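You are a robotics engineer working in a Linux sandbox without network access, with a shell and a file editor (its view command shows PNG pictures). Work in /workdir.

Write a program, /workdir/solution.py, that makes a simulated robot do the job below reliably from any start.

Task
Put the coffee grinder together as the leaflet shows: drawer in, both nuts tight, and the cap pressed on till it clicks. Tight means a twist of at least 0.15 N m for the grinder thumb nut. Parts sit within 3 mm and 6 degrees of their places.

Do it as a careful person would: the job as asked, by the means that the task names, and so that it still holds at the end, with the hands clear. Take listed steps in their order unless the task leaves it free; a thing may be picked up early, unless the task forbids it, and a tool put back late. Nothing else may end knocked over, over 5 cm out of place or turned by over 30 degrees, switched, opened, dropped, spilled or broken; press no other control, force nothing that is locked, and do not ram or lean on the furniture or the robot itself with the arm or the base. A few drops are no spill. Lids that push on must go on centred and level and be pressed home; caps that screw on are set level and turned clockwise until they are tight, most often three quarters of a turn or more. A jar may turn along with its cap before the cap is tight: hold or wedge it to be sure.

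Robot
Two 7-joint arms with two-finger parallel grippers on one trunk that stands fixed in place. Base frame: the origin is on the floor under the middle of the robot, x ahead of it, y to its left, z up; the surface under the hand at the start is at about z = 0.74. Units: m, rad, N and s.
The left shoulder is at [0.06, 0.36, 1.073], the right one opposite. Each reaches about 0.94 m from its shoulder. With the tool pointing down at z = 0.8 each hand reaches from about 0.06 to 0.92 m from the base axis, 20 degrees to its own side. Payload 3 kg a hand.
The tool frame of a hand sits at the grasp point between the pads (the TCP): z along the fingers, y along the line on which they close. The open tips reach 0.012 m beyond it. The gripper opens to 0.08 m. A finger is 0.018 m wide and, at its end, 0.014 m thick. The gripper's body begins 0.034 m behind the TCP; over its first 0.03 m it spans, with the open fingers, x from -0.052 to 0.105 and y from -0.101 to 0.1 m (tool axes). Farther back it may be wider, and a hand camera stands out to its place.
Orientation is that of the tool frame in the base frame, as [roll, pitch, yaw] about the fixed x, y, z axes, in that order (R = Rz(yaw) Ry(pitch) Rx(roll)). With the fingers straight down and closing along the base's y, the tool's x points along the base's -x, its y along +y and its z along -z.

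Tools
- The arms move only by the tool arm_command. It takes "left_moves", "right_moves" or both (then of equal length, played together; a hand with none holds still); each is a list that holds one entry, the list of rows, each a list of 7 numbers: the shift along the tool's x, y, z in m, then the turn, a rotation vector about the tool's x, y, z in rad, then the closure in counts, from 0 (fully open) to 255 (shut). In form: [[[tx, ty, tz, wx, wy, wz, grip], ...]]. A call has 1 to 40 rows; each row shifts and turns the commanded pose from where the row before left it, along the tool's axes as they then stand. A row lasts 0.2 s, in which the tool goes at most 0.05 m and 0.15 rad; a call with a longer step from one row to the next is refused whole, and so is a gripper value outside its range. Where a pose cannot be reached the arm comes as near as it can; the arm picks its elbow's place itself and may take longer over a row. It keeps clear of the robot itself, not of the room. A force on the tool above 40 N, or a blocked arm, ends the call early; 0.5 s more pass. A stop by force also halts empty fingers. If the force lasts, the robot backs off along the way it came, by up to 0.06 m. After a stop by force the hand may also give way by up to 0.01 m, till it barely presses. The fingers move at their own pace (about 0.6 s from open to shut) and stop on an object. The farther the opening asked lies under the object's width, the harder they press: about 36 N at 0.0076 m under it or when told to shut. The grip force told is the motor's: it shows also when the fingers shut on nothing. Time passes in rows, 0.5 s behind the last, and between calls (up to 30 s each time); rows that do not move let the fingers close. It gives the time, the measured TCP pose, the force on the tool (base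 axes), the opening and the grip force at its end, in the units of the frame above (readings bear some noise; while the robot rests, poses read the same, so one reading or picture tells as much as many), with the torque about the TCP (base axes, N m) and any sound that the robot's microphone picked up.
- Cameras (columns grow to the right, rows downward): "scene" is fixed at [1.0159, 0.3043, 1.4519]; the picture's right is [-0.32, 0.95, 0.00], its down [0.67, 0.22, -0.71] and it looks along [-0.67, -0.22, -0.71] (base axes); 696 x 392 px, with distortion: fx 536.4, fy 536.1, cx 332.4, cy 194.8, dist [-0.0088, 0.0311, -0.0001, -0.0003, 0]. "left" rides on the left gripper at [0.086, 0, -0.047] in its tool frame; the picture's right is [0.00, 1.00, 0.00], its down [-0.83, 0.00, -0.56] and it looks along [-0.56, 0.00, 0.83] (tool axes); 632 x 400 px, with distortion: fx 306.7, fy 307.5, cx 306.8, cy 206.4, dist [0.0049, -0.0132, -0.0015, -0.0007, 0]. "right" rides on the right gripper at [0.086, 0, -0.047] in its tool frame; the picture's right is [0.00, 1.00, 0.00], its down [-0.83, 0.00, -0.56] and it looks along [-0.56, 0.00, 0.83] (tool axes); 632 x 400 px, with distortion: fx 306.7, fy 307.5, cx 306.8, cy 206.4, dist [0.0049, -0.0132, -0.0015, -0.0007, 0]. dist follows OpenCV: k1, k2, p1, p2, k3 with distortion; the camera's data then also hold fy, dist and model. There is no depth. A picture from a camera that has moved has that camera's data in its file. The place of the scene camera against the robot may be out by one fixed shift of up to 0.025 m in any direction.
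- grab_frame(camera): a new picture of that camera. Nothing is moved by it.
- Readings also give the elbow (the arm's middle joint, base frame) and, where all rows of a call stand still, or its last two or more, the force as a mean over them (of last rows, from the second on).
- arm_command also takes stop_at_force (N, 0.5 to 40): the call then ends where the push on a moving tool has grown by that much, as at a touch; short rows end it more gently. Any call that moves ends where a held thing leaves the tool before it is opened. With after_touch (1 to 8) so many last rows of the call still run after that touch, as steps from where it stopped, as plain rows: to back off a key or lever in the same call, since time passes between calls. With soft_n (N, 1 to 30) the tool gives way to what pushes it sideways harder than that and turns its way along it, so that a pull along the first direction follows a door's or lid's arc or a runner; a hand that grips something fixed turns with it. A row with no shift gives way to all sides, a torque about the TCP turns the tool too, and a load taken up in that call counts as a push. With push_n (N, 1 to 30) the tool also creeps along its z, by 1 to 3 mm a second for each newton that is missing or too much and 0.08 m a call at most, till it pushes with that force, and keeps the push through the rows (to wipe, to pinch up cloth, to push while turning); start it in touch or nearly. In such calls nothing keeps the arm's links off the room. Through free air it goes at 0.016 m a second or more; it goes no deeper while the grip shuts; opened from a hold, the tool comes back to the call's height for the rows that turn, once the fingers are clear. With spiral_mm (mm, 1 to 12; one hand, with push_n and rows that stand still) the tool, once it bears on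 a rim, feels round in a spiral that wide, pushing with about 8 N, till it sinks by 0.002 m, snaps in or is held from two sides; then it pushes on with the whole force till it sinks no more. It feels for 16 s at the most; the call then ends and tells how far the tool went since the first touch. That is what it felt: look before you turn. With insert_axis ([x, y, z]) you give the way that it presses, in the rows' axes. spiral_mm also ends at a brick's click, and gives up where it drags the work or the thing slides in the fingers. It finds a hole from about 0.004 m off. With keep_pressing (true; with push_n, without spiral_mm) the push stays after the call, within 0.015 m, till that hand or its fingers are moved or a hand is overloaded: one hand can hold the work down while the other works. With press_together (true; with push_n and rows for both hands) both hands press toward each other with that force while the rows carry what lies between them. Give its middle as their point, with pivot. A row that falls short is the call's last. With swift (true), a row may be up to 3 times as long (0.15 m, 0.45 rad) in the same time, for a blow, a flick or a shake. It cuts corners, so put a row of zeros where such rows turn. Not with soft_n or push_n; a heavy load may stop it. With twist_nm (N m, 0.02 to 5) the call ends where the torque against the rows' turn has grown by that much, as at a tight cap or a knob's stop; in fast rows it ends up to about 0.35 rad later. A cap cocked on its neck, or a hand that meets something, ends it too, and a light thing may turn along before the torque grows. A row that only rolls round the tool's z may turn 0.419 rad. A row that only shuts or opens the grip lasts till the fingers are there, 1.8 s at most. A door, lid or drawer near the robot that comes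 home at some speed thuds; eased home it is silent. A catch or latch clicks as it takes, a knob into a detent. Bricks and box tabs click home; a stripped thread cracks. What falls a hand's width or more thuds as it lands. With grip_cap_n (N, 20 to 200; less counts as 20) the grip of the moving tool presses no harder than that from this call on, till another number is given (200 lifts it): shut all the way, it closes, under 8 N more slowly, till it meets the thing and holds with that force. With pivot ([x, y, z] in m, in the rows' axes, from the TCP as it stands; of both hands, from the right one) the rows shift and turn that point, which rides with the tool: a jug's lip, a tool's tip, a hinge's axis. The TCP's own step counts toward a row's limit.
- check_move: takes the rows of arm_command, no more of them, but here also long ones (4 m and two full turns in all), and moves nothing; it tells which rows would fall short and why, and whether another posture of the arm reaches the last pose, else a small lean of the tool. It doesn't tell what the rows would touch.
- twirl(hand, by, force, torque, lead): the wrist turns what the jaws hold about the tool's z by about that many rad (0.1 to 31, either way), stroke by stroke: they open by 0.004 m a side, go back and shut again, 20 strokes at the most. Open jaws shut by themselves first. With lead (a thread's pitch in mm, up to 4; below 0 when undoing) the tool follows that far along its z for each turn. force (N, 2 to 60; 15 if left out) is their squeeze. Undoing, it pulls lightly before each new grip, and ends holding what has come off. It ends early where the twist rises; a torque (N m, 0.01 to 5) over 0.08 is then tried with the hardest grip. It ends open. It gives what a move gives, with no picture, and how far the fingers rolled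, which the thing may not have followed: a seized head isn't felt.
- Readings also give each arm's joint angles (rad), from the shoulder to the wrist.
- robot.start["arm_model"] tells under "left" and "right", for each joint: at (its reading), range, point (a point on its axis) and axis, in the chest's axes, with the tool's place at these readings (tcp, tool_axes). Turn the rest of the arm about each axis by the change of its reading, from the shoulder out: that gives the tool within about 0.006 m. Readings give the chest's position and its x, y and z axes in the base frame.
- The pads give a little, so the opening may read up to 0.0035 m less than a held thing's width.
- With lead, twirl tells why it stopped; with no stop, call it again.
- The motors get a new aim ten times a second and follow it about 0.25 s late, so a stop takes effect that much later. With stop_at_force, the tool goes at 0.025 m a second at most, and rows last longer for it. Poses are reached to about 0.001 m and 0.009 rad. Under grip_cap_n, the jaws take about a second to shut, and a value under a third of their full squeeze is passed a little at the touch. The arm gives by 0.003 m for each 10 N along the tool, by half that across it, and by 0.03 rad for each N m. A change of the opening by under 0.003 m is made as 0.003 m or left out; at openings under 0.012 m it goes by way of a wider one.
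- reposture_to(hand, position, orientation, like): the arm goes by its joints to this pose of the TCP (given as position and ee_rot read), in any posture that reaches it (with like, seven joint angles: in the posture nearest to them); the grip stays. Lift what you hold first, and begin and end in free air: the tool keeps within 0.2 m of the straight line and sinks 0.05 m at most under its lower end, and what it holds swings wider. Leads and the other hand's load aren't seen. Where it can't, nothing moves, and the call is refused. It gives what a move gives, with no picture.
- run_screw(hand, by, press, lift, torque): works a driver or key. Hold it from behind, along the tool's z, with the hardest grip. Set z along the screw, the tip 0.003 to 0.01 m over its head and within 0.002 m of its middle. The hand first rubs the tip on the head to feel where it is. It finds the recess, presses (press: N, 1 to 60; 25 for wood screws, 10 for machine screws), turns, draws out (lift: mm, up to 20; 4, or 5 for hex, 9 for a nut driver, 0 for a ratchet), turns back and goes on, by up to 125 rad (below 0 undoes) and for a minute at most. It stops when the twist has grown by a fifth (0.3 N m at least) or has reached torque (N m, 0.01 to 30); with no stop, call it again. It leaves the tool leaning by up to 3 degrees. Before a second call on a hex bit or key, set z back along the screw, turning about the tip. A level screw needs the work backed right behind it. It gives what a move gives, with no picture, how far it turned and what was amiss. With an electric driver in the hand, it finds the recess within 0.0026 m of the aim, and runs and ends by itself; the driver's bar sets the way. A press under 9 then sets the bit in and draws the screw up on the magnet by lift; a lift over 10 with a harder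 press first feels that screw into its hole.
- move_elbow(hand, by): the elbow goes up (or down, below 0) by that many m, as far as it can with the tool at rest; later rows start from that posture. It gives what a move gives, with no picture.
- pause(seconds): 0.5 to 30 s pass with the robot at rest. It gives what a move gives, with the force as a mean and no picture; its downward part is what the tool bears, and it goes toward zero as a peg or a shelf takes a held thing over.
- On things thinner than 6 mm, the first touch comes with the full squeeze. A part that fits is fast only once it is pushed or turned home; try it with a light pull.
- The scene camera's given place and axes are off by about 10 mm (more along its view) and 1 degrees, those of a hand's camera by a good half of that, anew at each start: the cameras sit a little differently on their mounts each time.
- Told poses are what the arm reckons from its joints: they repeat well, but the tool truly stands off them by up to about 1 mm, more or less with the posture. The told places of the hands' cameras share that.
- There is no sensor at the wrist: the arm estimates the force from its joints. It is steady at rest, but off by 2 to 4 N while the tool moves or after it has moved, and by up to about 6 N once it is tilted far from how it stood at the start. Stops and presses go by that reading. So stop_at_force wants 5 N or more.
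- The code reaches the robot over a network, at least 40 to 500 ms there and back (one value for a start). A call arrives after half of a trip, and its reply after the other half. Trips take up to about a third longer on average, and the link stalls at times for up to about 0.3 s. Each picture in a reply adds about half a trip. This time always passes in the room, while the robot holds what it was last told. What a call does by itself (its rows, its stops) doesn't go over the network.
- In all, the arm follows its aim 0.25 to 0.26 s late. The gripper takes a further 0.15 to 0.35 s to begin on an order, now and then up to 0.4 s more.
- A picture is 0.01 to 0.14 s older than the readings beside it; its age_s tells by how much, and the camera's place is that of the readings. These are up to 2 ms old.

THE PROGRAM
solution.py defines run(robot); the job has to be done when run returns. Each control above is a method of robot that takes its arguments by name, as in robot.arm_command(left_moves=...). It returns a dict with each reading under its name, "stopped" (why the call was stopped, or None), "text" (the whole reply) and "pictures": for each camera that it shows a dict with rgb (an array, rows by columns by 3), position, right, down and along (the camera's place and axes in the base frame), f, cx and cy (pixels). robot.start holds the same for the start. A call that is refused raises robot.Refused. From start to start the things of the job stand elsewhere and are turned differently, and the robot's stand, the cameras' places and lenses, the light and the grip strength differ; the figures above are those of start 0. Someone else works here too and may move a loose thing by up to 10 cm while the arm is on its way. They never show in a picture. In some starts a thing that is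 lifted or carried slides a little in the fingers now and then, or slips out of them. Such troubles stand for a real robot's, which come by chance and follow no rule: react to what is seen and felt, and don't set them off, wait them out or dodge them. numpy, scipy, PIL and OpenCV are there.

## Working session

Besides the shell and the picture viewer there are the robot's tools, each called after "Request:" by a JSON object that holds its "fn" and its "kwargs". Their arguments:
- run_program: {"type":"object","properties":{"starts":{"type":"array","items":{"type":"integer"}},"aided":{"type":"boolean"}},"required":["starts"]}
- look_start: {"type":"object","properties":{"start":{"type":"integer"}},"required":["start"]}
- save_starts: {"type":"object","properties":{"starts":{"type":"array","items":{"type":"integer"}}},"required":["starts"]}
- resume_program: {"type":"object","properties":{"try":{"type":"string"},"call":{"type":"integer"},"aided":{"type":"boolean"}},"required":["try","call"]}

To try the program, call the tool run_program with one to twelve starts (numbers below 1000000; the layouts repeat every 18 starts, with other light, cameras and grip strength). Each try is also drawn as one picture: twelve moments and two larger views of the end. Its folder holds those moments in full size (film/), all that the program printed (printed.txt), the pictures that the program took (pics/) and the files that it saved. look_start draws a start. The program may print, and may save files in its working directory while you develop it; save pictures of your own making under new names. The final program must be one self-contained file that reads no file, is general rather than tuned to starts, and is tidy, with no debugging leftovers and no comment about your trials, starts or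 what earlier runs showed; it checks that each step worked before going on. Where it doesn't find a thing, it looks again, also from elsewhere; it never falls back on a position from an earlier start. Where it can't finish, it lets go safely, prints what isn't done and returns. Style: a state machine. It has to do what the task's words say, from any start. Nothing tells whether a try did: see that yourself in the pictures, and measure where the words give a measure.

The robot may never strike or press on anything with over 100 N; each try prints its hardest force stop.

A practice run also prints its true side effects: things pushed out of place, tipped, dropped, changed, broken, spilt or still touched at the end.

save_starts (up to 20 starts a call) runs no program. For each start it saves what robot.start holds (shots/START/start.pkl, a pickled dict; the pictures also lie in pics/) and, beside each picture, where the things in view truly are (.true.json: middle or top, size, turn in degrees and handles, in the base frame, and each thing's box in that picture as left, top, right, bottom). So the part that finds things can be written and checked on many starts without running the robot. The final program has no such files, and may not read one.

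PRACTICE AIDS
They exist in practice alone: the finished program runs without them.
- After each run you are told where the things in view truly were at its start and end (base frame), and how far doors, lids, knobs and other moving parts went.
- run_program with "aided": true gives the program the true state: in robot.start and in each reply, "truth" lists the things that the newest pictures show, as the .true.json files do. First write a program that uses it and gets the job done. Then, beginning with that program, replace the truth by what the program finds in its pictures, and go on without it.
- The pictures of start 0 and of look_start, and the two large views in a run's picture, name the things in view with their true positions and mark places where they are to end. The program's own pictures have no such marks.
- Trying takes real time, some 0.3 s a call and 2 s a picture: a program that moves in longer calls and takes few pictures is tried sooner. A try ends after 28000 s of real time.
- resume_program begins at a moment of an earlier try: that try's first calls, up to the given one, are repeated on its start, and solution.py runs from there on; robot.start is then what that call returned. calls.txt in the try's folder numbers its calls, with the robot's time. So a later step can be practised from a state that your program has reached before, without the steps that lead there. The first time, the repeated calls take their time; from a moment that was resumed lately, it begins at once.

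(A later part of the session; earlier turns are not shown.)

```bash
cd /workdir && ls && cat explore_lib.py && cat dv.py && cat solution.py | tail -50
```

```text
ba.py
delta0.npy
dv.py
explore_lib.py
m_case.py
m_parts.py
meas.py
mont.py
pics
runs
shots
solution.py
start0
tab.py
v
import numpy as np, cv2, time, pickle
from scipy.spatial.transform import Rotation as Rot
def pose(r,h):
    return np.array(r[h+'_position']), Rot.from_euler('xyz',r[h+'_ee_rot']).as_matrix()
def rows_to(p0,R0,p1,R1,grip,step=0.04,astep=0.14):
    w=Rot.from_matrix(R0.T@R1).as_rotvec()
    n=max(1,int(np.ceil(max(np.linalg.norm(p1-p0)/step,np.linalg.norm(w)/astep))))
    rows=[];R=R0
    for i in range(n):
        rows.append([*map(float,R.T@(p1-p0)/n),*map(float,w/n),grip]); R=R@Rot.from_rotvec(w/n).as_matrix()
    return rows
def down(yaw):
    return Rot.from_euler('xyz',[np.pi,0,np.pi+yaw]).as_matrix()
CAMP=np.array([0.086,0,-0.047]); CAMR=np.array([[0,1,0],[-0.8278,0,-0.561],[-0.561,0,0.8278]]).T
def cam_pose(c,target,downhint):
    a=np.array(target,float)-c; a/=np.linalg.norm(a)
    d=np.array(downhint,float); d-=a*(a@d); d/=np.linalg.norm(d)
    Rc=np.array([np.cross(d,a),d,a]).T
    R=Rc@CAMR.T
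    U,_,V=np.linalg.svd(R);R=U@V
    return c-R@CAMP,R
class X:
    def __init__(s,robot): s.robot=robot; s.r=robot.start; s.g={'left':0,'right':0}
    def go(s,h,p,R,**k):
        p0,R0=pose(s.r,h); rows=rows_to(p0,R0,np.array(p,float),R,s.g[h],k.pop('step',0.04))
        for i in range(0,len(rows),40):
            t=time.time()
            s.r=s.robot.arm_command(**{h+'_moves':[rows[i:i+40]]},**k)
        p1,R1=pose(s.r,h)
        print('go',h,np.round(p,4),'err',np.round(p1-p,4),np.round(Rot.from_matrix(R1@R.T).as_rotvec(),3),s.r['stopped'],list(s.r['pictures']),'t',s.r['t'],'F',s.r[h+'_wrist_force'],'q',s.r[h+'_joint angles'],round(time.time()-t,1))
        return s.r
    def grab(s,c):
        r=s.robot.grab_frame(camera=c); return r
import numpy as np, cv2, json, glob, pickle
from scipy.spatial.transform import Rotation as Rot
from scipy.optimize import least_squares
def loadpic(f):
    d=json.load(open(f[:-4]+'.json')); d['rgb']=cv2.imread(f)[:,:,::-1].copy(); d['name']=f
    for k in ('position','right','down','along','dist'): d[k]=np.array(d[k],float)
    return d
class Cam:
    def __init__(s,pic,delta=np.zeros(6)):
        R=np.array([pic['right'],pic['down'],pic['along']]).T; U,_,V=np.linalg.svd(R); R=U@V
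        s.R0,s.p0=R,np.array(pic['position']); s.pic=pic
        s.K=np.array([[pic['f'],0,pic['cx']],[0,pic['fy'],pic['cy']],[0,0,1]]); s.d=np.array(pic['dist'],float); s.set(delta)
    def set(s,delta):
        s.p=s.p0+s.R0@delta[:3]; s.R=s.R0@Rot.from_rotvec(delta[3:6]).as_matrix(); return s
    def proj(s,P):
        c=(np.asarray(P,float)-s.p)@s.R; x,y=c[...,0]/c[...,2],c[...,1]/c[...,2]; r=x*x+y*y
        k1,k2,p1,p2,k3=s.d; g=1+r*(k1+r*(k2+r*k3))
        return np.stack([s.K[0,0]*(x*g+2*p1*x*y+p2*(r+2*x*x))+s.K[0,2],s.K[1,1]*(y*g+p1*(r+2*y*y)+2*p2*x*y)+s.K[1,2]],-1)
    def ray(s,uv):
        n=cv2.undistortPoints(np.asarray(uv,float).reshape(-1,1,2),s.K,s.d).reshape(-1,2)
        d=np.c_[n,np.ones(len(n))]@s.R.T; return d/np.linalg.norm(d,axis=1)[:,None]
    def onz(s,uv,z):
        d=s.ray(uv); return s.p+d*((z-s.p[2])/d[:,2])[:,None]
def rect(cam,O,U,V,ur,vr,res,grid=0.01):
    us=np.arange(ur[0],ur[1],res); vs=np.arange(vr[1],vr[0],-res)
    P=np.array(O)+us[None,:,None]*np.array(U)+vs[:,None,None]*np.array(V)
    uv=cam.proj(P).astype(np.float32)
    im=cv2.remap(cam.pic['rgb'][:,:,::-1],uv[...,0],uv[...,1],cv2.INTER_CUBIC)
    im=(255*(im/255.)**0.7).astype(np.uint8); ov=im.copy()
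    if grid:
        for u in np.arange(np.ceil(ur[0]/grid),ur[1]/grid):
            c=int(round((u*grid-ur[0])/res)); cv2.line(ov,(c,0),(c,9999),(255,255,0),1); cv2.putText(im,'%d'%round(u*grid*1000),(c+1,10),0,0.33,(0,0,255)); cv2.putText(ov,'%d'%round(u*grid*1000),(c+1,10),0,0.33,(0,0,255))
        for v in np.arange(np.ceil(vr[0]/grid),vr[1]/grid):
            c=int(round((vr[1]-v*grid)/res)); cv2.line(ov,(0,c),(9999,c),(255,255,0),1); cv2.putText(im,'%d'%round(v*grid*1000),(1,c-1),0,0.33,(0,0,255)); cv2.putText(ov,'%d'%round(v*grid*1000),(1,c-1),0,0.33,(0,0,255))
    return cv2.addWeighted(im,0.75,ov,0.25,0)
def pose(r,h): return np.array(r[h+'_position']), Rot.from_euler('xyz',r[h+'_ee_rot']).as_matrix()
def hcat(ims):
    h=max(i.shape[0] for i in ims); return np.hstack([cv2.copyMakeBorder(i,0,h-i.shape[0],0,2,0) for i in ims])
def vcat(ims):
    w=max(i.shape[1] for i in ims); return np.vstack([cv2.copyMakeBorder(i,0,2,0,w-i.shape[1],0) for i in ims])
import numpy as np, cv2, time, pickle
from scipy.spatial.transform import Rotation as Rot
def pose(r,h):
    return np.array(r[h+'_position']), Rot.from_euler('xyz',r[h+'_ee_rot']).as_matrix()
def rows_to(p0,R0,p1,R1,grip,step=0.04,astep=0.14):
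    w=Rot.from_matrix(R0.T@R1).as_rotvec()
    n=max(1,int(np.ceil(max(np.linalg.norm(p1-p0)/step,np.linalg.norm(w)/astep))))
    rows=[];R=R0
    for i in range(n):
        rows.append([*map(float,R.T@(p1-p0)/n),*map(float,w/n),grip]); R=R@Rot.from_rotvec(w/n).as_matrix()
    return rows
def down(yaw):
    return Rot.from_euler('xyz',[np.pi,0,np.pi+yaw]).as_matrix()
CAMP=np.array([0.086,0,-0.047]); CAMR=np.array([[0,1,0],[-0.8278,0,-0.561],[-0.561,0,0.8278]]).T
def cam_pose(c,target,downhint):
    a=np.array(target,float)-c; a/=np.linalg.norm(a)
    d=np.array(downhint,float); d-=a*(a@d); d/=np.linalg.norm(d)
    Rc=np.array([np.cross(d,a),d,a]).T
    R=Rc@CAMR.T
    U,_,V=np.linalg.svd(R);R=U@V
    return c-R@CAMP,R
class X:
    def __init__(s,robot): s.robot=robot; s.r=robot.start; s.g={'left':0,'right':0}
    def go(s,h,p,R,**k):
        p0,R0=pose(s.r,h); rows=rows_to(p0,R0,np.array(p,float),R,s.g[h],k.pop('step',0.04))
        for i in range(0,len(rows),40):
            t=time.time()
            s.r=s.robot.arm_command(**{h+'_moves':[rows[i:i+40]]},**k)
        p1,R1=pose(s.r,h)
        print('go',h,np.round(p,4),'err',np.round(p1-p,4),np.round(Rot.from_matrix(R1@R.T).as_rotvec(),3),s.r['stopped'],list(s.r['pictures']),'t',s.r['t'],'F',s.r[h+'_wrist_force'],'q',s.r[h+'_joint angles'],round(time.time()-t,1))
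        return s.r
    def grab(s,c):
        r=s.robot.grab_frame(camera=c); return r
def run(robot):
    x=X(robot); log=[]
    def go2(goals):
        rs={h:rows_to(*pose(x.r,h),np.array(g[0],float),g[1],0,0.05,0.149) for h,g in goals.items()}; n=max(map(len,rs.values()))
        x.r=robot.arm_command(**{h+'_moves':[r+[[0]*7]*(n-len(r))] for h,r in rs.items()})
    def view(cx,cy,yaw,tilt):
        R=down(np.radians(yaw))@Rot.from_rotvec([0,np.radians(tilt),0]).as_matrix(); o=R@CAMP
        return np.array([cx-o[0],cy-o[1],1.05]),R
    def snap(h):
        r=x.grab(h); log.append(dict(hand=h,pic=r['pictures'][h],r={k:v for k,v in x.r.items() if k not in('pictures','truth')},truth=r.get('truth'))); print(h,x.r[h+'_joint angles'],x.r['stopped'])
    p,R=pose(x.r,'right'); go2({'right':([p[0],p[1],1.12],R)})
    go2({'right':([0.35,-0.62,1.2],down(-0.6)),'left':view(0.33,0.08,0,20)}); snap('left')
    for v in [(0.36,-0.15,10,15),(0.60,0.0,0,10),(0.70,0.0,-150,10),(0.66,0.14,-90,15),(0.42,-0.12,-90,20),(0.42,0.2,-90,15)]:
        go2({'left':view(*v)}); snap('left')
    pickle.dump(log,open('log.pkl','wb'))
```

```bash
cd /workdir && cat meas.py && cat ba.py && cat tab.py && cat mont.py && ls runs/008_start36 runs/008_start36/pics
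```

```text
from dv import *
import sys
from scipy.ndimage import map_coordinates
def Tm(p=(0,0,0),w=(0,0,0)):
    T=np.eye(4);T[:3,:3]=Rot.from_rotvec(w).as_matrix();T[:3,3]=p;return T
def ap(T,P): return P@T[:3,:3].T+T[:3,3]
class Box:
    def __init__(s,x0,x1,y0,y1,z0,z1):
        s.lo=np.array([x0,y0,z0])/1e3; s.hi=np.array([x1,y1,z1])/1e3
    def sd(s,P):
        q=np.maximum(s.lo-P,P-s.hi); return np.linalg.norm(np.maximum(q,0),axis=-1)+np.minimum(q.max(-1),0)
    def edges(s,eye):
        P=[];T=[];t=np.linspace(.08,.92,14)
        for a in range(3):
            for i in (0,1):
                for j in (0,1):
                    u=np.zeros((len(t),3));u[:,a]=t;u[:,(a+1)%3]=i;u[:,(a+2)%3]=j
                    P.append(s.lo+u*(s.hi-s.lo));T.append(np.tile(np.eye(3)[a],(len(t),1)))
        return np.vstack(P),np.vstack(T)
class Lathe:
    def __init__(s,prof,at=(0,0,0),w=(0,0,0),smooth=()):
        s.p=np.array(prof,float)/1e3; s.T=Tm(np.array(at)/1e3,w); s.smooth=smooth
    def sd(s,P):
        L=(P-s.T[:3,3])@s.T[:3,:3]; r=np.hypot(L[...,0],L[...,1]); z=L[...,2]
        d=np.full(r.shape,1.); ins=np.zeros(r.shape,bool)
        for a,b in zip(s.p,np.roll(s.p,-1,0)):
            if a[0]==b[0]==0: continue
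            e=b-a; t=np.clip(((r-a[0])*e[0]+(z-a[1])*e[1])/(e@e),0,1); d=np.minimum(d,np.hypot(r-a[0]-t*e[0],z-a[1]-t*e[1]))
            if e[1]: ins^=((a[1]>z)!=(b[1]>z))&(r<a[0]+(z-a[1])*e[0]/e[1])
        return np.where(ins,-d,d)
    def edges(s,eye):
        e=(eye-s.T[:3,3])@s.T[:3,:3]; D=np.hypot(e[0],e[1]); f0=np.arctan2(e[1],e[0]); P=[];T=[]
        th=np.linspace(0,2*np.pi,40,endpoint=False); t=np.linspace(.15,.85,6)
        for i,(a,b) in enumerate(zip(s.p,np.roll(s.p,-1,0))):
            if a[0]>0 and i not in s.smooth:
                P.append(np.c_[a[0]*np.cos(th),a[0]*np.sin(th),a[1]+0*th]);T.append(np.c_[-np.sin(th),np.cos(th),0*th])
            if abs(b[1]-a[1])>1e-4 and max(a[0],b[0])>0:
                k=(b[0]-a[0])/(b[1]-a[1]); c=(a[0]+k*(e[2]-a[1]))/D
                for sg in (-1,1):
                    f=f0+sg*np.arccos(np.clip(c,-1,1)); q=a+t[:,None]*(b-a)
                    P.append(np.c_[q[:,0]*np.cos(f),q[:,0]*np.sin(f),q[:,1]]);T.append(np.tile([k*np.cos(f),k*np.sin(f),1],(6,1))*(abs(c)<1))
        return ap(s.T,np.vstack(P)),np.vstack(T)@s.T[:3,:3].T
def edges(sol,eye):
    E=[s.edges(eye) for s in sol]; return np.vstack([e[0] for e in E]),np.vstack([e[1] for e in E])
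def visible(sol,P,eye):
    d=eye-P; d/=np.linalg.norm(d,axis=1)[:,None]; t=np.geomspace(0.0004,0.13,45)
    Q=P[:,None]+t[None,:,None]*d[:,None]
    return np.min([s.sd(Q).min(1) for s in sol],0)>-0.00008
def prep(pic):
    if 'img' not in pic: pic['img']=cv2.GaussianBlur(pic['rgb'].astype(np.float32),(0,0),0.6)
    return pic['img']
def seek(img,uv,n,rng):
    t=np.arange(-rng-1,rng+1.01,0.5); tg=np.c_[-n[:,1],n[:,0]]
    pr=0
    for o in (-1.5,0,1.5):
        Q=(uv[:,None]+t[None,:,None]*n[:,None]+o*tg[:,None]).astype(np.float32)
        pr=pr+cv2.remap(img,Q[...,0],Q[...,1],cv2.INTER_CUBIC,borderMode=cv2.BORDER_REPLICATE)/3
    g=np.linalg.norm(pr[:,2:]-pr[:,:-2],axis=2); t=t[1:-1]
    pk=(g[:,1:-1]>=g[:,2:])&(g[:,1:-1]>g[:,:-2])
    sc=np.where(pk,g[:,1:-1]*np.exp(-.5*(t[1:-1]/rng)**2),0); i=sc.argmax(1)+1; k=np.arange(len(i))
    a,b,c=g[k,i-1],g[k,i],g[k,i+1]
    return t[i]+0.25*(a-c)/np.minimum(a-2*b+c,-1e-6), np.where(sc.max(1)>0,b,0)/(pr[k,i+1].mean(1)+25)
def okpix(uv): return (uv[:,0]>3)&(uv[:,0]<628)&(uv[:,1]>3)&(uv[:,1]<396)&~((uv[:,1]>280)&((uv[:,0]<220)|(uv[:,0]>445)))
def fit(state,x,views,rngs,prior=None,pw=None):
    # state(x)->(solids,[ (cam,T) per view ])
    for rng in rngs:
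        sol,CT=state(x); obs=[]
        for c,T in CT:
            eye=ap(np.linalg.inv(T),c.p); P,Tg=edges(sol,eye); W=ap(T,P)
            uv=c.proj(W); d=c.proj(W+1e-4*Tg@T[:3,:3].T)-uv; l=np.linalg.norm(d,axis=1)
            k=np.flatnonzero((l>1e-3)&okpix(uv)&((W-c.p)@c.R[:,2]>0.03))
            if len(k): k=k[visible(sol,P[k],eye)]
            if not len(k): obs.append(None); continue
            n=np.c_[-d[k,1],d[k,0]]/l[k,None]; o,g=seek(prep(c.pic),uv[k],n,rng); m=g>0.04
            obs.append((k[m],n[m],(uv[k]+o[:,None]*n)[m],np.minimum(g[m]/0.15,1)))
        def res(x):
            sol,CT=state(x); o=[]
            for (c,T),ob in zip(CT,obs):
                if ob is None: continue
                P,_=edges(sol,ap(np.linalg.inv(T),c.p)); o.append(ob[3]*((c.proj(ap(T,P[ob[0]]))-ob[2])*ob[1]).sum(1))
            return np.concatenate(o)
        for it in range(2):
            r=res(x); J=np.array([(res(x+0.01*e)-r)/0.01 for e in np.eye(len(x))]).T
            for q in range(4):
                if q==0: dx=0*x
                w=1/(1+((r+J@dx)/(0.25*rng))**2); H=(J.T*w)@J+1e-2*np.eye(len(x))+np.diag(pw if pw is not None else 0*x); 
                dx=-np.linalg.solve(H,(J.T*w)@r+(pw*(x-prior) if pw is not None else 0))
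            x=x+dx
        print(rng,len(r),round(np.median(abs(r)),3),flush=True)
    return x,np.sqrt(np.diag(np.linalg.inv(H)))*0.4
def overlay(sol,c,T,sc=3,pad=12,maxs=620):
    eye=ap(np.linalg.inv(T),c.p); P,Tg=edges(sol,eye); k=visible(sol,P,eye)&(abs(Tg).sum(1)>0); uv=c.proj(ap(T,P[k]))
    lo=np.clip(uv.min(0)-pad,0,None).astype(int); hi=np.minimum(uv.max(0)+pad,[632,400]).astype(int)
    sc=min(sc,maxs/max(hi-lo))
    im=cv2.resize(c.pic['rgb'][lo[1]:hi[1],lo[0]:hi[0],::-1],None,fx=sc,fy=sc,interpolation=cv2.INTER_CUBIC); im=(255*(im/255.)**0.7).astype(np.uint8)
    for u in (uv-lo+.5)*sc-.5: cv2.circle(im,tuple(np.round(u*16).astype(int)),14,(255,0,255),-1,cv2.LINE_AA,4)
    return im
L4=pickle.load(open('runs/004_start0/log.pkl','rb')); L6=pickle.load(open('runs/006_start0/log.pkl','rb'))
PICS=[l['pic'] for l in L4]+[l['pic'] for l in L6[-4:]]
from dv import *
import sys
fs=sorted(glob.glob('runs/003_start0/pics/0*_left.png'))[1:]+sorted(glob.glob('runs/004_start0/pics/0*_left.png'))
cams=[Cam(loadpic(f)) for f in fs]
sift=cv2.SIFT_create(3000,contrastThreshold=0.02,enable_precise_upscale=True)
mask=np.full((400,632),255,np.uint8); mask[280:,:225]=0; mask[280:,440:]=0
F=[sift.detectAndCompute(cv2.cvtColor(c.pic['rgb'],cv2.COLOR_RGB2GRAY),mask) for c in cams]
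bf=cv2.BFMatcher(); M=[]
for i in range(len(cams)):
  for j in range(i):
    m=[a for a,b in bf.knnMatch(F[i][1],F[j][1],k=2) if a.distance<0.7*b.distance]
    if len(m)<8 or np.linalg.norm(cams[i].p-cams[j].p)<0.03: continue
    a=np.array([F[i][0][x.queryIdx].pt for x in m]); b=np.array([F[j][0][x.trainIdx].pt for x in m])
    M.append((i,j,a,b))
def res(x,M,per=False):
    for k,c in enumerate(cams):
        c.set(x[:6]+(x[10+6*k:16+6*k] if len(x)>10 else 0)); p=c.pic
        c.K=np.array([[p['f']+x[6],0,p['cx']+x[8]],[0,p['fy']+x[7],p['cy']+x[9]],[0,0,1]]) if len(x)>6 else c.K
    o=[]
    for i,j,a,b in M:
        ra,rb=cams[i].ray(a),cams[j].ray(b); t=cams[j].p-cams[i].p; t/=np.linalg.norm(t)
        na,nb=np.cross(t,ra),np.cross(t,rb)
        o.append(307*(na*rb).sum(1)/np.sqrt((na**2).sum(1)+(nb**2).sum(1)))
    return o if per else np.concatenate(o)
x=np.zeros(6)
for sc in (5,2,0.5):
    x=least_squares(res,x,args=(M,),loss='cauchy',f_scale=sc,x_scale=0.001).x; r=res(x,M); print(np.round(x*1000,2),len(r),np.median(abs(r)))
R=res(x,M,True); M2=[(i,j,a[abs(r)<2],b[abs(r)<2]) for (i,j,a,b),r in zip(M,R) if (abs(r)<2).sum()>8]
x2=least_squares(res,np.r_[x,0,0,0,0],args=(M2,),loss='cauchy',f_scale=0.5,x_scale=[.001]*6+[1]*4).x; print(np.round(x2[:6]*1000,2),x2[6:],np.median(abs(res(x2,M2))))
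np.save('delta0.npy',x)
import json,glob,pickle,numpy as np
from collections import defaultdict
T=defaultdict(list)
for s in range(18):
    d=pickle.load(open(f'shots/{s}/start.pkl','rb'))
    seen={}
    for c in ['scene','left','right']:
        for t in json.load(open(f'shots/{s}/pics/000_{c}.true.json'))['things']:
            seen[(t['name'],tuple(t['centre']))]=t
    print(s,d['left_position'],d['right_position'],np.round(d['pictures']['scene']['position'],2),d['pictures']['scene']['rgb'].shape,d['pictures']['left']['rgb'].shape,d['pictures']['left']['f'],d['pictures']['right']['f'],d['chest position'])
    for (n,c),t in seen.items(): T[n].append((s,t))
for n,l in T.items():
    print(n)
    for s,t in l: print('   ',s,t['centre'],t['size'],t['yaw'],t['tilt'],t['foot_top_z'],{k:v for k,v in t.items() if k not in('name','centre','size','yaw','tilt','foot_top_z','box')} or '')
import sys,cv2,numpy as np
# usage: mont.py out cols scale [rot] files...
out,cols,scale=sys.argv[1],int(sys.argv[2]),float(sys.argv[3]); fs=sys.argv[4:]
rot=False
if fs[0]=='rot': rot=True; fs=fs[1:]
ims=[]
for f in fs:
    im=cv2.imread(f)
    if rot: im=im[::-1,::-1].copy()
    im=cv2.resize(im,None,fx=scale,fy=scale,interpolation=cv2.INTER_CUBIC if scale>1 else cv2.INTER_AREA)
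    cv2.putText(im,f.split('/')[-1][:-4],(4,14),0,0.5,(0,255,255),1)
    ims.append(im)
h=max(i.shape[0] for i in ims);w=max(i.shape[1] for i in ims)
ims=[cv2.copyMakeBorder(i,0,h-i.shape[0],0,w-i.shape[1],0) for i in ims]
while len(ims)%cols: ims.append(np.zeros_like(ims[0]))
cv2.imwrite(out,np.vstack([np.hstack(ims[i:i+cols]) for i in range(0,len(ims),cols)]))
runs/008_start36:
calls.txt
film
film.png
log.pkl
pics
printed.txt
solution.py

runs/008_start36/pics:
000_left.json
000_left.png
000_right.json
000_right.png
000_scene.json
000_scene.png
003_left.json
003_left.png
006_left.json
006_left.png
008_left.json
008_left.png
011_left.json
011_left.png
013_left.json
013_left.png
015_left.json
015_left.png
018_left.json
018_left.png
```

```bash
cd /workdir && python3 mont.py v/a.png 3 1 runs/008_start36/pics/0{03,06,08,11,13,15,18}_left.png runs/008_start36/pics/000_scene.png && cat m_parts.py && cat m_case.py && cat shots/0/pics/000_scene.true.json | python3 -c "import json,sys; [print(t) for t in json.load(sys.stdin)['things']]"
```

```text
from meas import *
np.set_printoptions(precision=2,suppress=True,linewidth=150)
L3=[loadpic(f'runs/003_start0/pics/{i:03d}_left.png') for i in (20,22,25)]
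ALL=PICS+L3
d=np.load('delta0.npy')
def drawer(w,l,z0,h,t,fw,ft,fh,kz,kr,k0,k1,nr):
    return [Box(-w,-w+t,0,l,z0,h),Box(w-t,w,0,l,z0,h),Box(-w+t,w-t,l-t,l,z0,h),Box(-w+t,w-t,0,l-t,z0,z0+3),Box(-fw,fw,-ft,0,0,fh),
      Lathe([(0,ft),(nr,ft),(nr,k0),(kr,k0),(kr,k1),(0,k1)],at=(0,0,kz),w=(np.pi/2,0,0))]
def ring(R,r,h,r2,z2): return [Lathe([(0,0),(R,0),(R,h),(r,h),(r2,z2),(0,z2)])]
def tube(R,r,h): return [Lathe([(r,0),(R,0),(R,h),(r,h)])]
def hopper(r0,R0,z1,R1,z2,R2,h,r2,r1): return [Lathe([(r0,0),(R0,0),(R0,z1),(R1,z2),(R2,h),(r2,h),(R1-2,z2),(r1,z1),(r0,z1-1)],smooth=(3,6))]
def bridge(l,w,z0,h,r0,r1,px): return [Box(-l,l,-w,w,z0,h)]+[Lathe([(0,h-.01),(r,h-.01),(r,h),(0,h)],at=(x,0,0),smooth=(1,)) for x,r in ((0,r0),(-px,r1),(px,r1))]
def crank(R,r,h,aw,az0,az1,L,k0,kz0,k1,kz1,k2,kz2,k3,kz3,top,ae):
    return [Lathe([(r,0),(R,0),(R,h),(r,h)]),Box(R-2,ae,-aw,aw,az0,az1),Lathe([(0,az1),(k0,az1),(k0,kz0),(k1,kz1),(k2,kz2),(k3,kz3),(4,top),(0,top)],at=(L,0,0),smooth=(2,))]
def cap(R,z1,r2,z2,r3,h): return [Lathe([(0,0),(R,0),(R,z1),(r2,z2),(r3,h),(0,h)],smooth=(2,3))]
def spindle(b,bh,hr,r,top,cz,cr): return [Box(-b,b,-b,b,0,bh),Lathe([(0,bh-.01),(hr,bh-.01),(hr,bh),(0,bh)],smooth=(1,)),Lathe([(0,bh),(11,bh),(cr,cz),(r,cz),(r,top-1.5),(r-1.2,top),(0,top)],smooth=(1,3,4))]
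def off(c,yaw,o): return np.array(c)+Rot.from_euler('z',yaw,degrees=True).apply(o)
JOBS={'drawer':(drawer,[27.5,78,0.5,32,3,33,8,36,18,8,19,29,3.5],off([.476,.104,.74],-127,[0,-.024,0]),-127),
'ring':(ring,[20,14,24,12,10],[.33,-.009,.74],0),'spacer':(tube,[9,4.4,20],[.4,.01,.74],0),'nut':(tube,[12,3.2,14],[.38,.111,.74],0),
'hopper':(hopper,[21,23.5,11,32,24,37,36,35,20],[.654,.035,.74],0),'bridge':(bridge,[62,10,12,20,4.5,3.5,50],[.32,-.092,.74],-161),
'crank':(crank,[9,4.3,16,5.5,0,5,70,7,10,11.5,21,13,28,10,35,38,76],off([.643,.161,.74],29,[-.0375,0,0]),29),'cap':(cap,[9,10,7,14,3,16],[.349,.049,.74],0),'spindle':(spindle,[28,20,13.8,4,110,32,5],[.632,-.095,.74],180)}
rows=[]
for name in sys.argv[1:]:
    f,D0,c0,yaw=JOBS[name]; cams=[Cam(p,d) for p in ALL]
    def good(c):
        P=np.array(c0)+[0,0,.015]; uv=c.proj(P[None]); 
        seg=P+np.linspace(0,1,50)[:,None]*(c.p-P)
        return okpix(uv)[0] and 20<uv[0,1]<380 and np.linalg.norm(P-c.p)<.27 and not ((abs(seg-[.512,-.051,.776])<[.068,.068,.04]).all(1)).any() and (P-c.p)@c.R[:,2]>0
    cams=sorted([c for c in cams if good(c)],key=lambda c:np.linalg.norm(c.p-c0))[:7]; n=len(cams); k=len(D0)
    def state(x):
        T=Tm(np.array(c0)+[x[0]/1e3,x[1]/1e3,0],[0,0,np.radians(yaw)+x[2]/1e3]); e=x[3+k:].reshape(-1,3)
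        return f(*x[3:3+k]),[(c.set(d+np.r_[e[i],0,0,0]/1e3),T) for i,c in enumerate(cams)]
    x=np.r_[0,0,0,D0,np.zeros(3*n)]; pw=np.r_[0,0,0,np.full(k,1.),np.full(3*n,30)]
    x,sd=fit(state,x,cams,[5,4,3,2,1.5],x.copy(),pw)
    print(name,n,x[:3],{a:round(float(b),2) for a,b in zip(f.__code__.co_varnames,x[3:3+k])})
    sol,CT=state(x); rows.append(hcat([overlay(sol,c,T,5,10,300) for c,T in CT[:5]]))
cv2.imwrite('v/a.png',vcat(rows))
from meas import *
names='tx tf tb tz0 tz1 hr px pr pz sr sz bx bf bb bz wx wf wb ox oz hz'.split()
D0=np.array([62,60,62,60,72,20.5,50,5,113,3,131,64,60,63,8,56,55,57,29,45.5,60.])
def case(D):
    tx,tf,tb,tz0,tz1,hr,px,pr,pz,sr,sz,bx,bf,bb,bz,wx,wf,wb,ox,oz,hz=D
    S=[Box(-tx,tx,-tf,tb,tz0,tz1),Box(-bx,bx,-bf,bb,0,bz),Box(-wx,-ox,-wf,wb,bz,oz),Box(ox,wx,-wf,wb,bz,oz),Box(-wx,wx,-wf,wb,oz,tz0),Box(-ox,ox,wb-20,wb-1,bz,oz),
       Lathe([(0,tz1-1),(hr,tz1-1.000001),(hr,tz1),(0,tz1+.0000001)],smooth=(1,))]
    for s in (-1,1): S.append(Lathe([(0,tz1+7),(pr,tz1+7),(pr,pz),(sr,pz),(sr,sz-1.5),(sr-1,sz),(0,sz)],at=(s*px,0,0),smooth=(1,3,4)))
    return S
views=[PICS[i] for i in (0,1,2,3,4,5,6,7,8,15,16,17,18)]
cams=[Cam(p) for p in views]; n=len(cams)
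def state(x):
    T=Tm([0.513+x[0]/1e3,-0.052+x[1]/1e3,0.74],[0,0,-np.pi/2+x[2]/1e3]); D=x[9:9+len(D0)]; e=x[9+len(D0):].reshape(-1,6)
    return case(D),[(c.set((x[3:9]+e[i])/1e3),T) for i,c in enumerate(cams)]
x=np.r_[-1.6,0.7,0,np.load('delta0.npy')*1e3,D0,np.zeros(6*n)]
pw=np.r_[np.zeros(9),np.full(len(D0),1.),np.tile([10,10,10,2,2,2],n)]
x,sd=fit(state,x,cams,[4,3,2,1.5,1.5],x.copy(),pw)
np.set_printoptions(precision=2,suppress=True,linewidth=150)
print(x[:9],sd[:9]); print({a:round(float(b),2) for a,b in zip(names,x[9:])}); print(x[9+len(D0):].reshape(-1,6).std(0))
np.save('delta0.npy',x[3:9]/1e3)
sol,CT=state(x); O=CT[0][1][:3,3]; print(O)
a=rect(CT[-1][0],O+[0.0,0,0],[1,0,0],[0,0,1],(-.075,.075),(-.005,.085),0.0002)
a=rect(CT[-3][0],O+[0,0.063,0],[-1,0,0],[0,0,1],(-.075,.075),(-.005,.085),0.0002)
b=rect(CT[-1][0],O+[-0.055,0,0],[0,-1,0],[0,0,1],(-.075,.075),(-.005,.085),0.0002)
c=rect(CT[2][0],O+[0,0,0.060],[1,0,0],[0,1,0],(-.03,.03),(-.03,.03),0.00015)
ims=[]
def side(cam,S,ur,vr,res=0.00015):
    S=np.array(S); u=np.cross([0,0,1],cam.p-S); u/=np.linalg.norm(u); return rect(cam,S,u,[0,0,1],ur,vr,res)
d=x[3:9]/1e3
e=side(Cam(PICS[17],d),[0.654,0.035,0.74],(-.045,.045),(-.012,.05))
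f=side(Cam(PICS[18],d),[0.6136,0.1447,0.74],(-.05,.02),(-.012,.06))
g=side(Cam(PICS[16],d),[0.349,0.049,0.74],(-.02,.02),(-.012,.03))
cv2.imwrite('v/a.png',vcat([hcat([a,b]),hcat([c,e,f,g])]))
{'name': 'grinder case', 'centre': [0.513, -0.052, 0.805], 'size': [0.128, 0.124, 0.131], 'yaw': -90.0, 'tilt': 0, 'foot_top_z': [0.74, 0.871], 'box': [168, 182, 274, 281]}
{'name': 'grounds drawer', 'centre': [0.476, 0.104, 0.758], 'size': [0.066, 0.108, 0.036], 'yaw': -127.0, 'tilt': 0, 'foot_top_z': [0.74, 0.776], 'box': [283, 217, 348, 275]}
{'name': 'grinding ring', 'centre': [0.33, -0.009, 0.752], 'size': [0.04, 0.04, 0.024], 'yaw': -113.0, 'tilt': 0, 'foot_top_z': [0.74, 0.764], 'box': [278, 165, 299, 187]}
{'name': 'grinder spindle', 'centre': [0.632, -0.095, 0.798], 'size': [0.026, 0.026, 0.104], 'yaw': 180.0, 'tilt': 0, 'foot_top_z': [0.746, 0.85], 'box': [150, 249, 175, 294]}
{'name': 'brass hopper', 'centre': [0.654, 0.035, 0.758], 'size': [0.074, 0.072, 0.036], 'yaw': -9.0, 'tilt': 0, 'foot_top_z': [0.74, 0.776], 'box': [209, 293, 260, 342]}
{'name': 'green bridge', 'centre': [0.32, -0.092, 0.756], 'size': [0.124, 0.02, 0.008], 'yaw': -161.0, 'tilt': 0, 'foot_top_z': [0.752, 0.76], 'box': [243, 140, 258, 186]}
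{'name': 'black spacer', 'centre': [0.4, 0.01, 0.75], 'size': [0.018, 0.017, 0.02], 'yaw': 27.0, 'tilt': 0, 'foot_top_z': [0.74, 0.76], 'box': [279, 196, 290, 211]}
{'name': 'grinder crank', 'centre': [0.643, 0.161, 0.759], 'size': [0.093, 0.027, 0.038], 'yaw': 29.0, 'tilt': 0, 'foot_top_z': [0.74, 0.778], 'box': [309, 311, 333, 369]}
{'name': 'grinder thumb nut', 'centre': [0.439, 0.199, 0.747], 'size': [0.024, 0.024, 0.014], 'yaw': 69.0, 'tilt': 0, 'foot_top_z': [0.74, 0.754], 'box': [373, 237, 387, 251]}
{'name': 'grinder thumb nut', 'centre': [0.38, 0.111, 0.747], 'size': [0.024, 0.024, 0.014], 'yaw': -43.0, 'tilt': 0, 'foot_top_z': [0.74, 0.754], 'box': [334, 202, 347, 215]}
{'name': 'red dome cap', 'centre': [0.349, 0.049, 0.748], 'size': [0.018, 0.018, 0.016], 'yaw': 176.0, 'tilt': 0, 'foot_top_z': [0.74, 0.756], 'box': [309, 186, 319, 196]}
{'name': 'grinder leaflet', 'centre': [0.533, -0.242, 0.873], 'size': [0.42, 0.193, 0.265], 'yaw': -179.0, 'tilt': 0, 'foot_top_z': [0.74, 1.005], 'box': [-36, 52, 225, 345]}
{'name': 'box leaflet', 'centre': [0.58, -0.456, 0.873], 'size': [0.42, 0.193, 0.265], 'yaw': 0.0, 'tilt': 0, 'foot_top_z': [0.74, 1.005], 'box': [-36, 54, 49, 326]}
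{'name': 'spindle block', 'centre': [0.632, -0.095, 0.75], 'size': [0.056, 0.056, 0.02], 'yaw': 180.0, 'tilt': 0, 'foot_top_z': [0.74, 0.76], 'box': [142, 269, 193, 312]}
{'name': 'bridge rest', 'centre': [0.32, -0.092, 0.746], 'size': [0.078, 0.04, 0.012], 'yaw': -161.0, 'tilt': 0, 'foot_top_z': [0.74, 0.752], 'box': [239, 151, 263, 182]}
{'name': 'enamel clock face', 'centre': [0.845, -0.275, 0.754], 'size': [0.096, 0.094, 0.017], 'yaw': 180.0, 'tilt': 0, 'foot_top_z': [0.746, 0.763], 'box': [-36, 347, 11, 401]}
```

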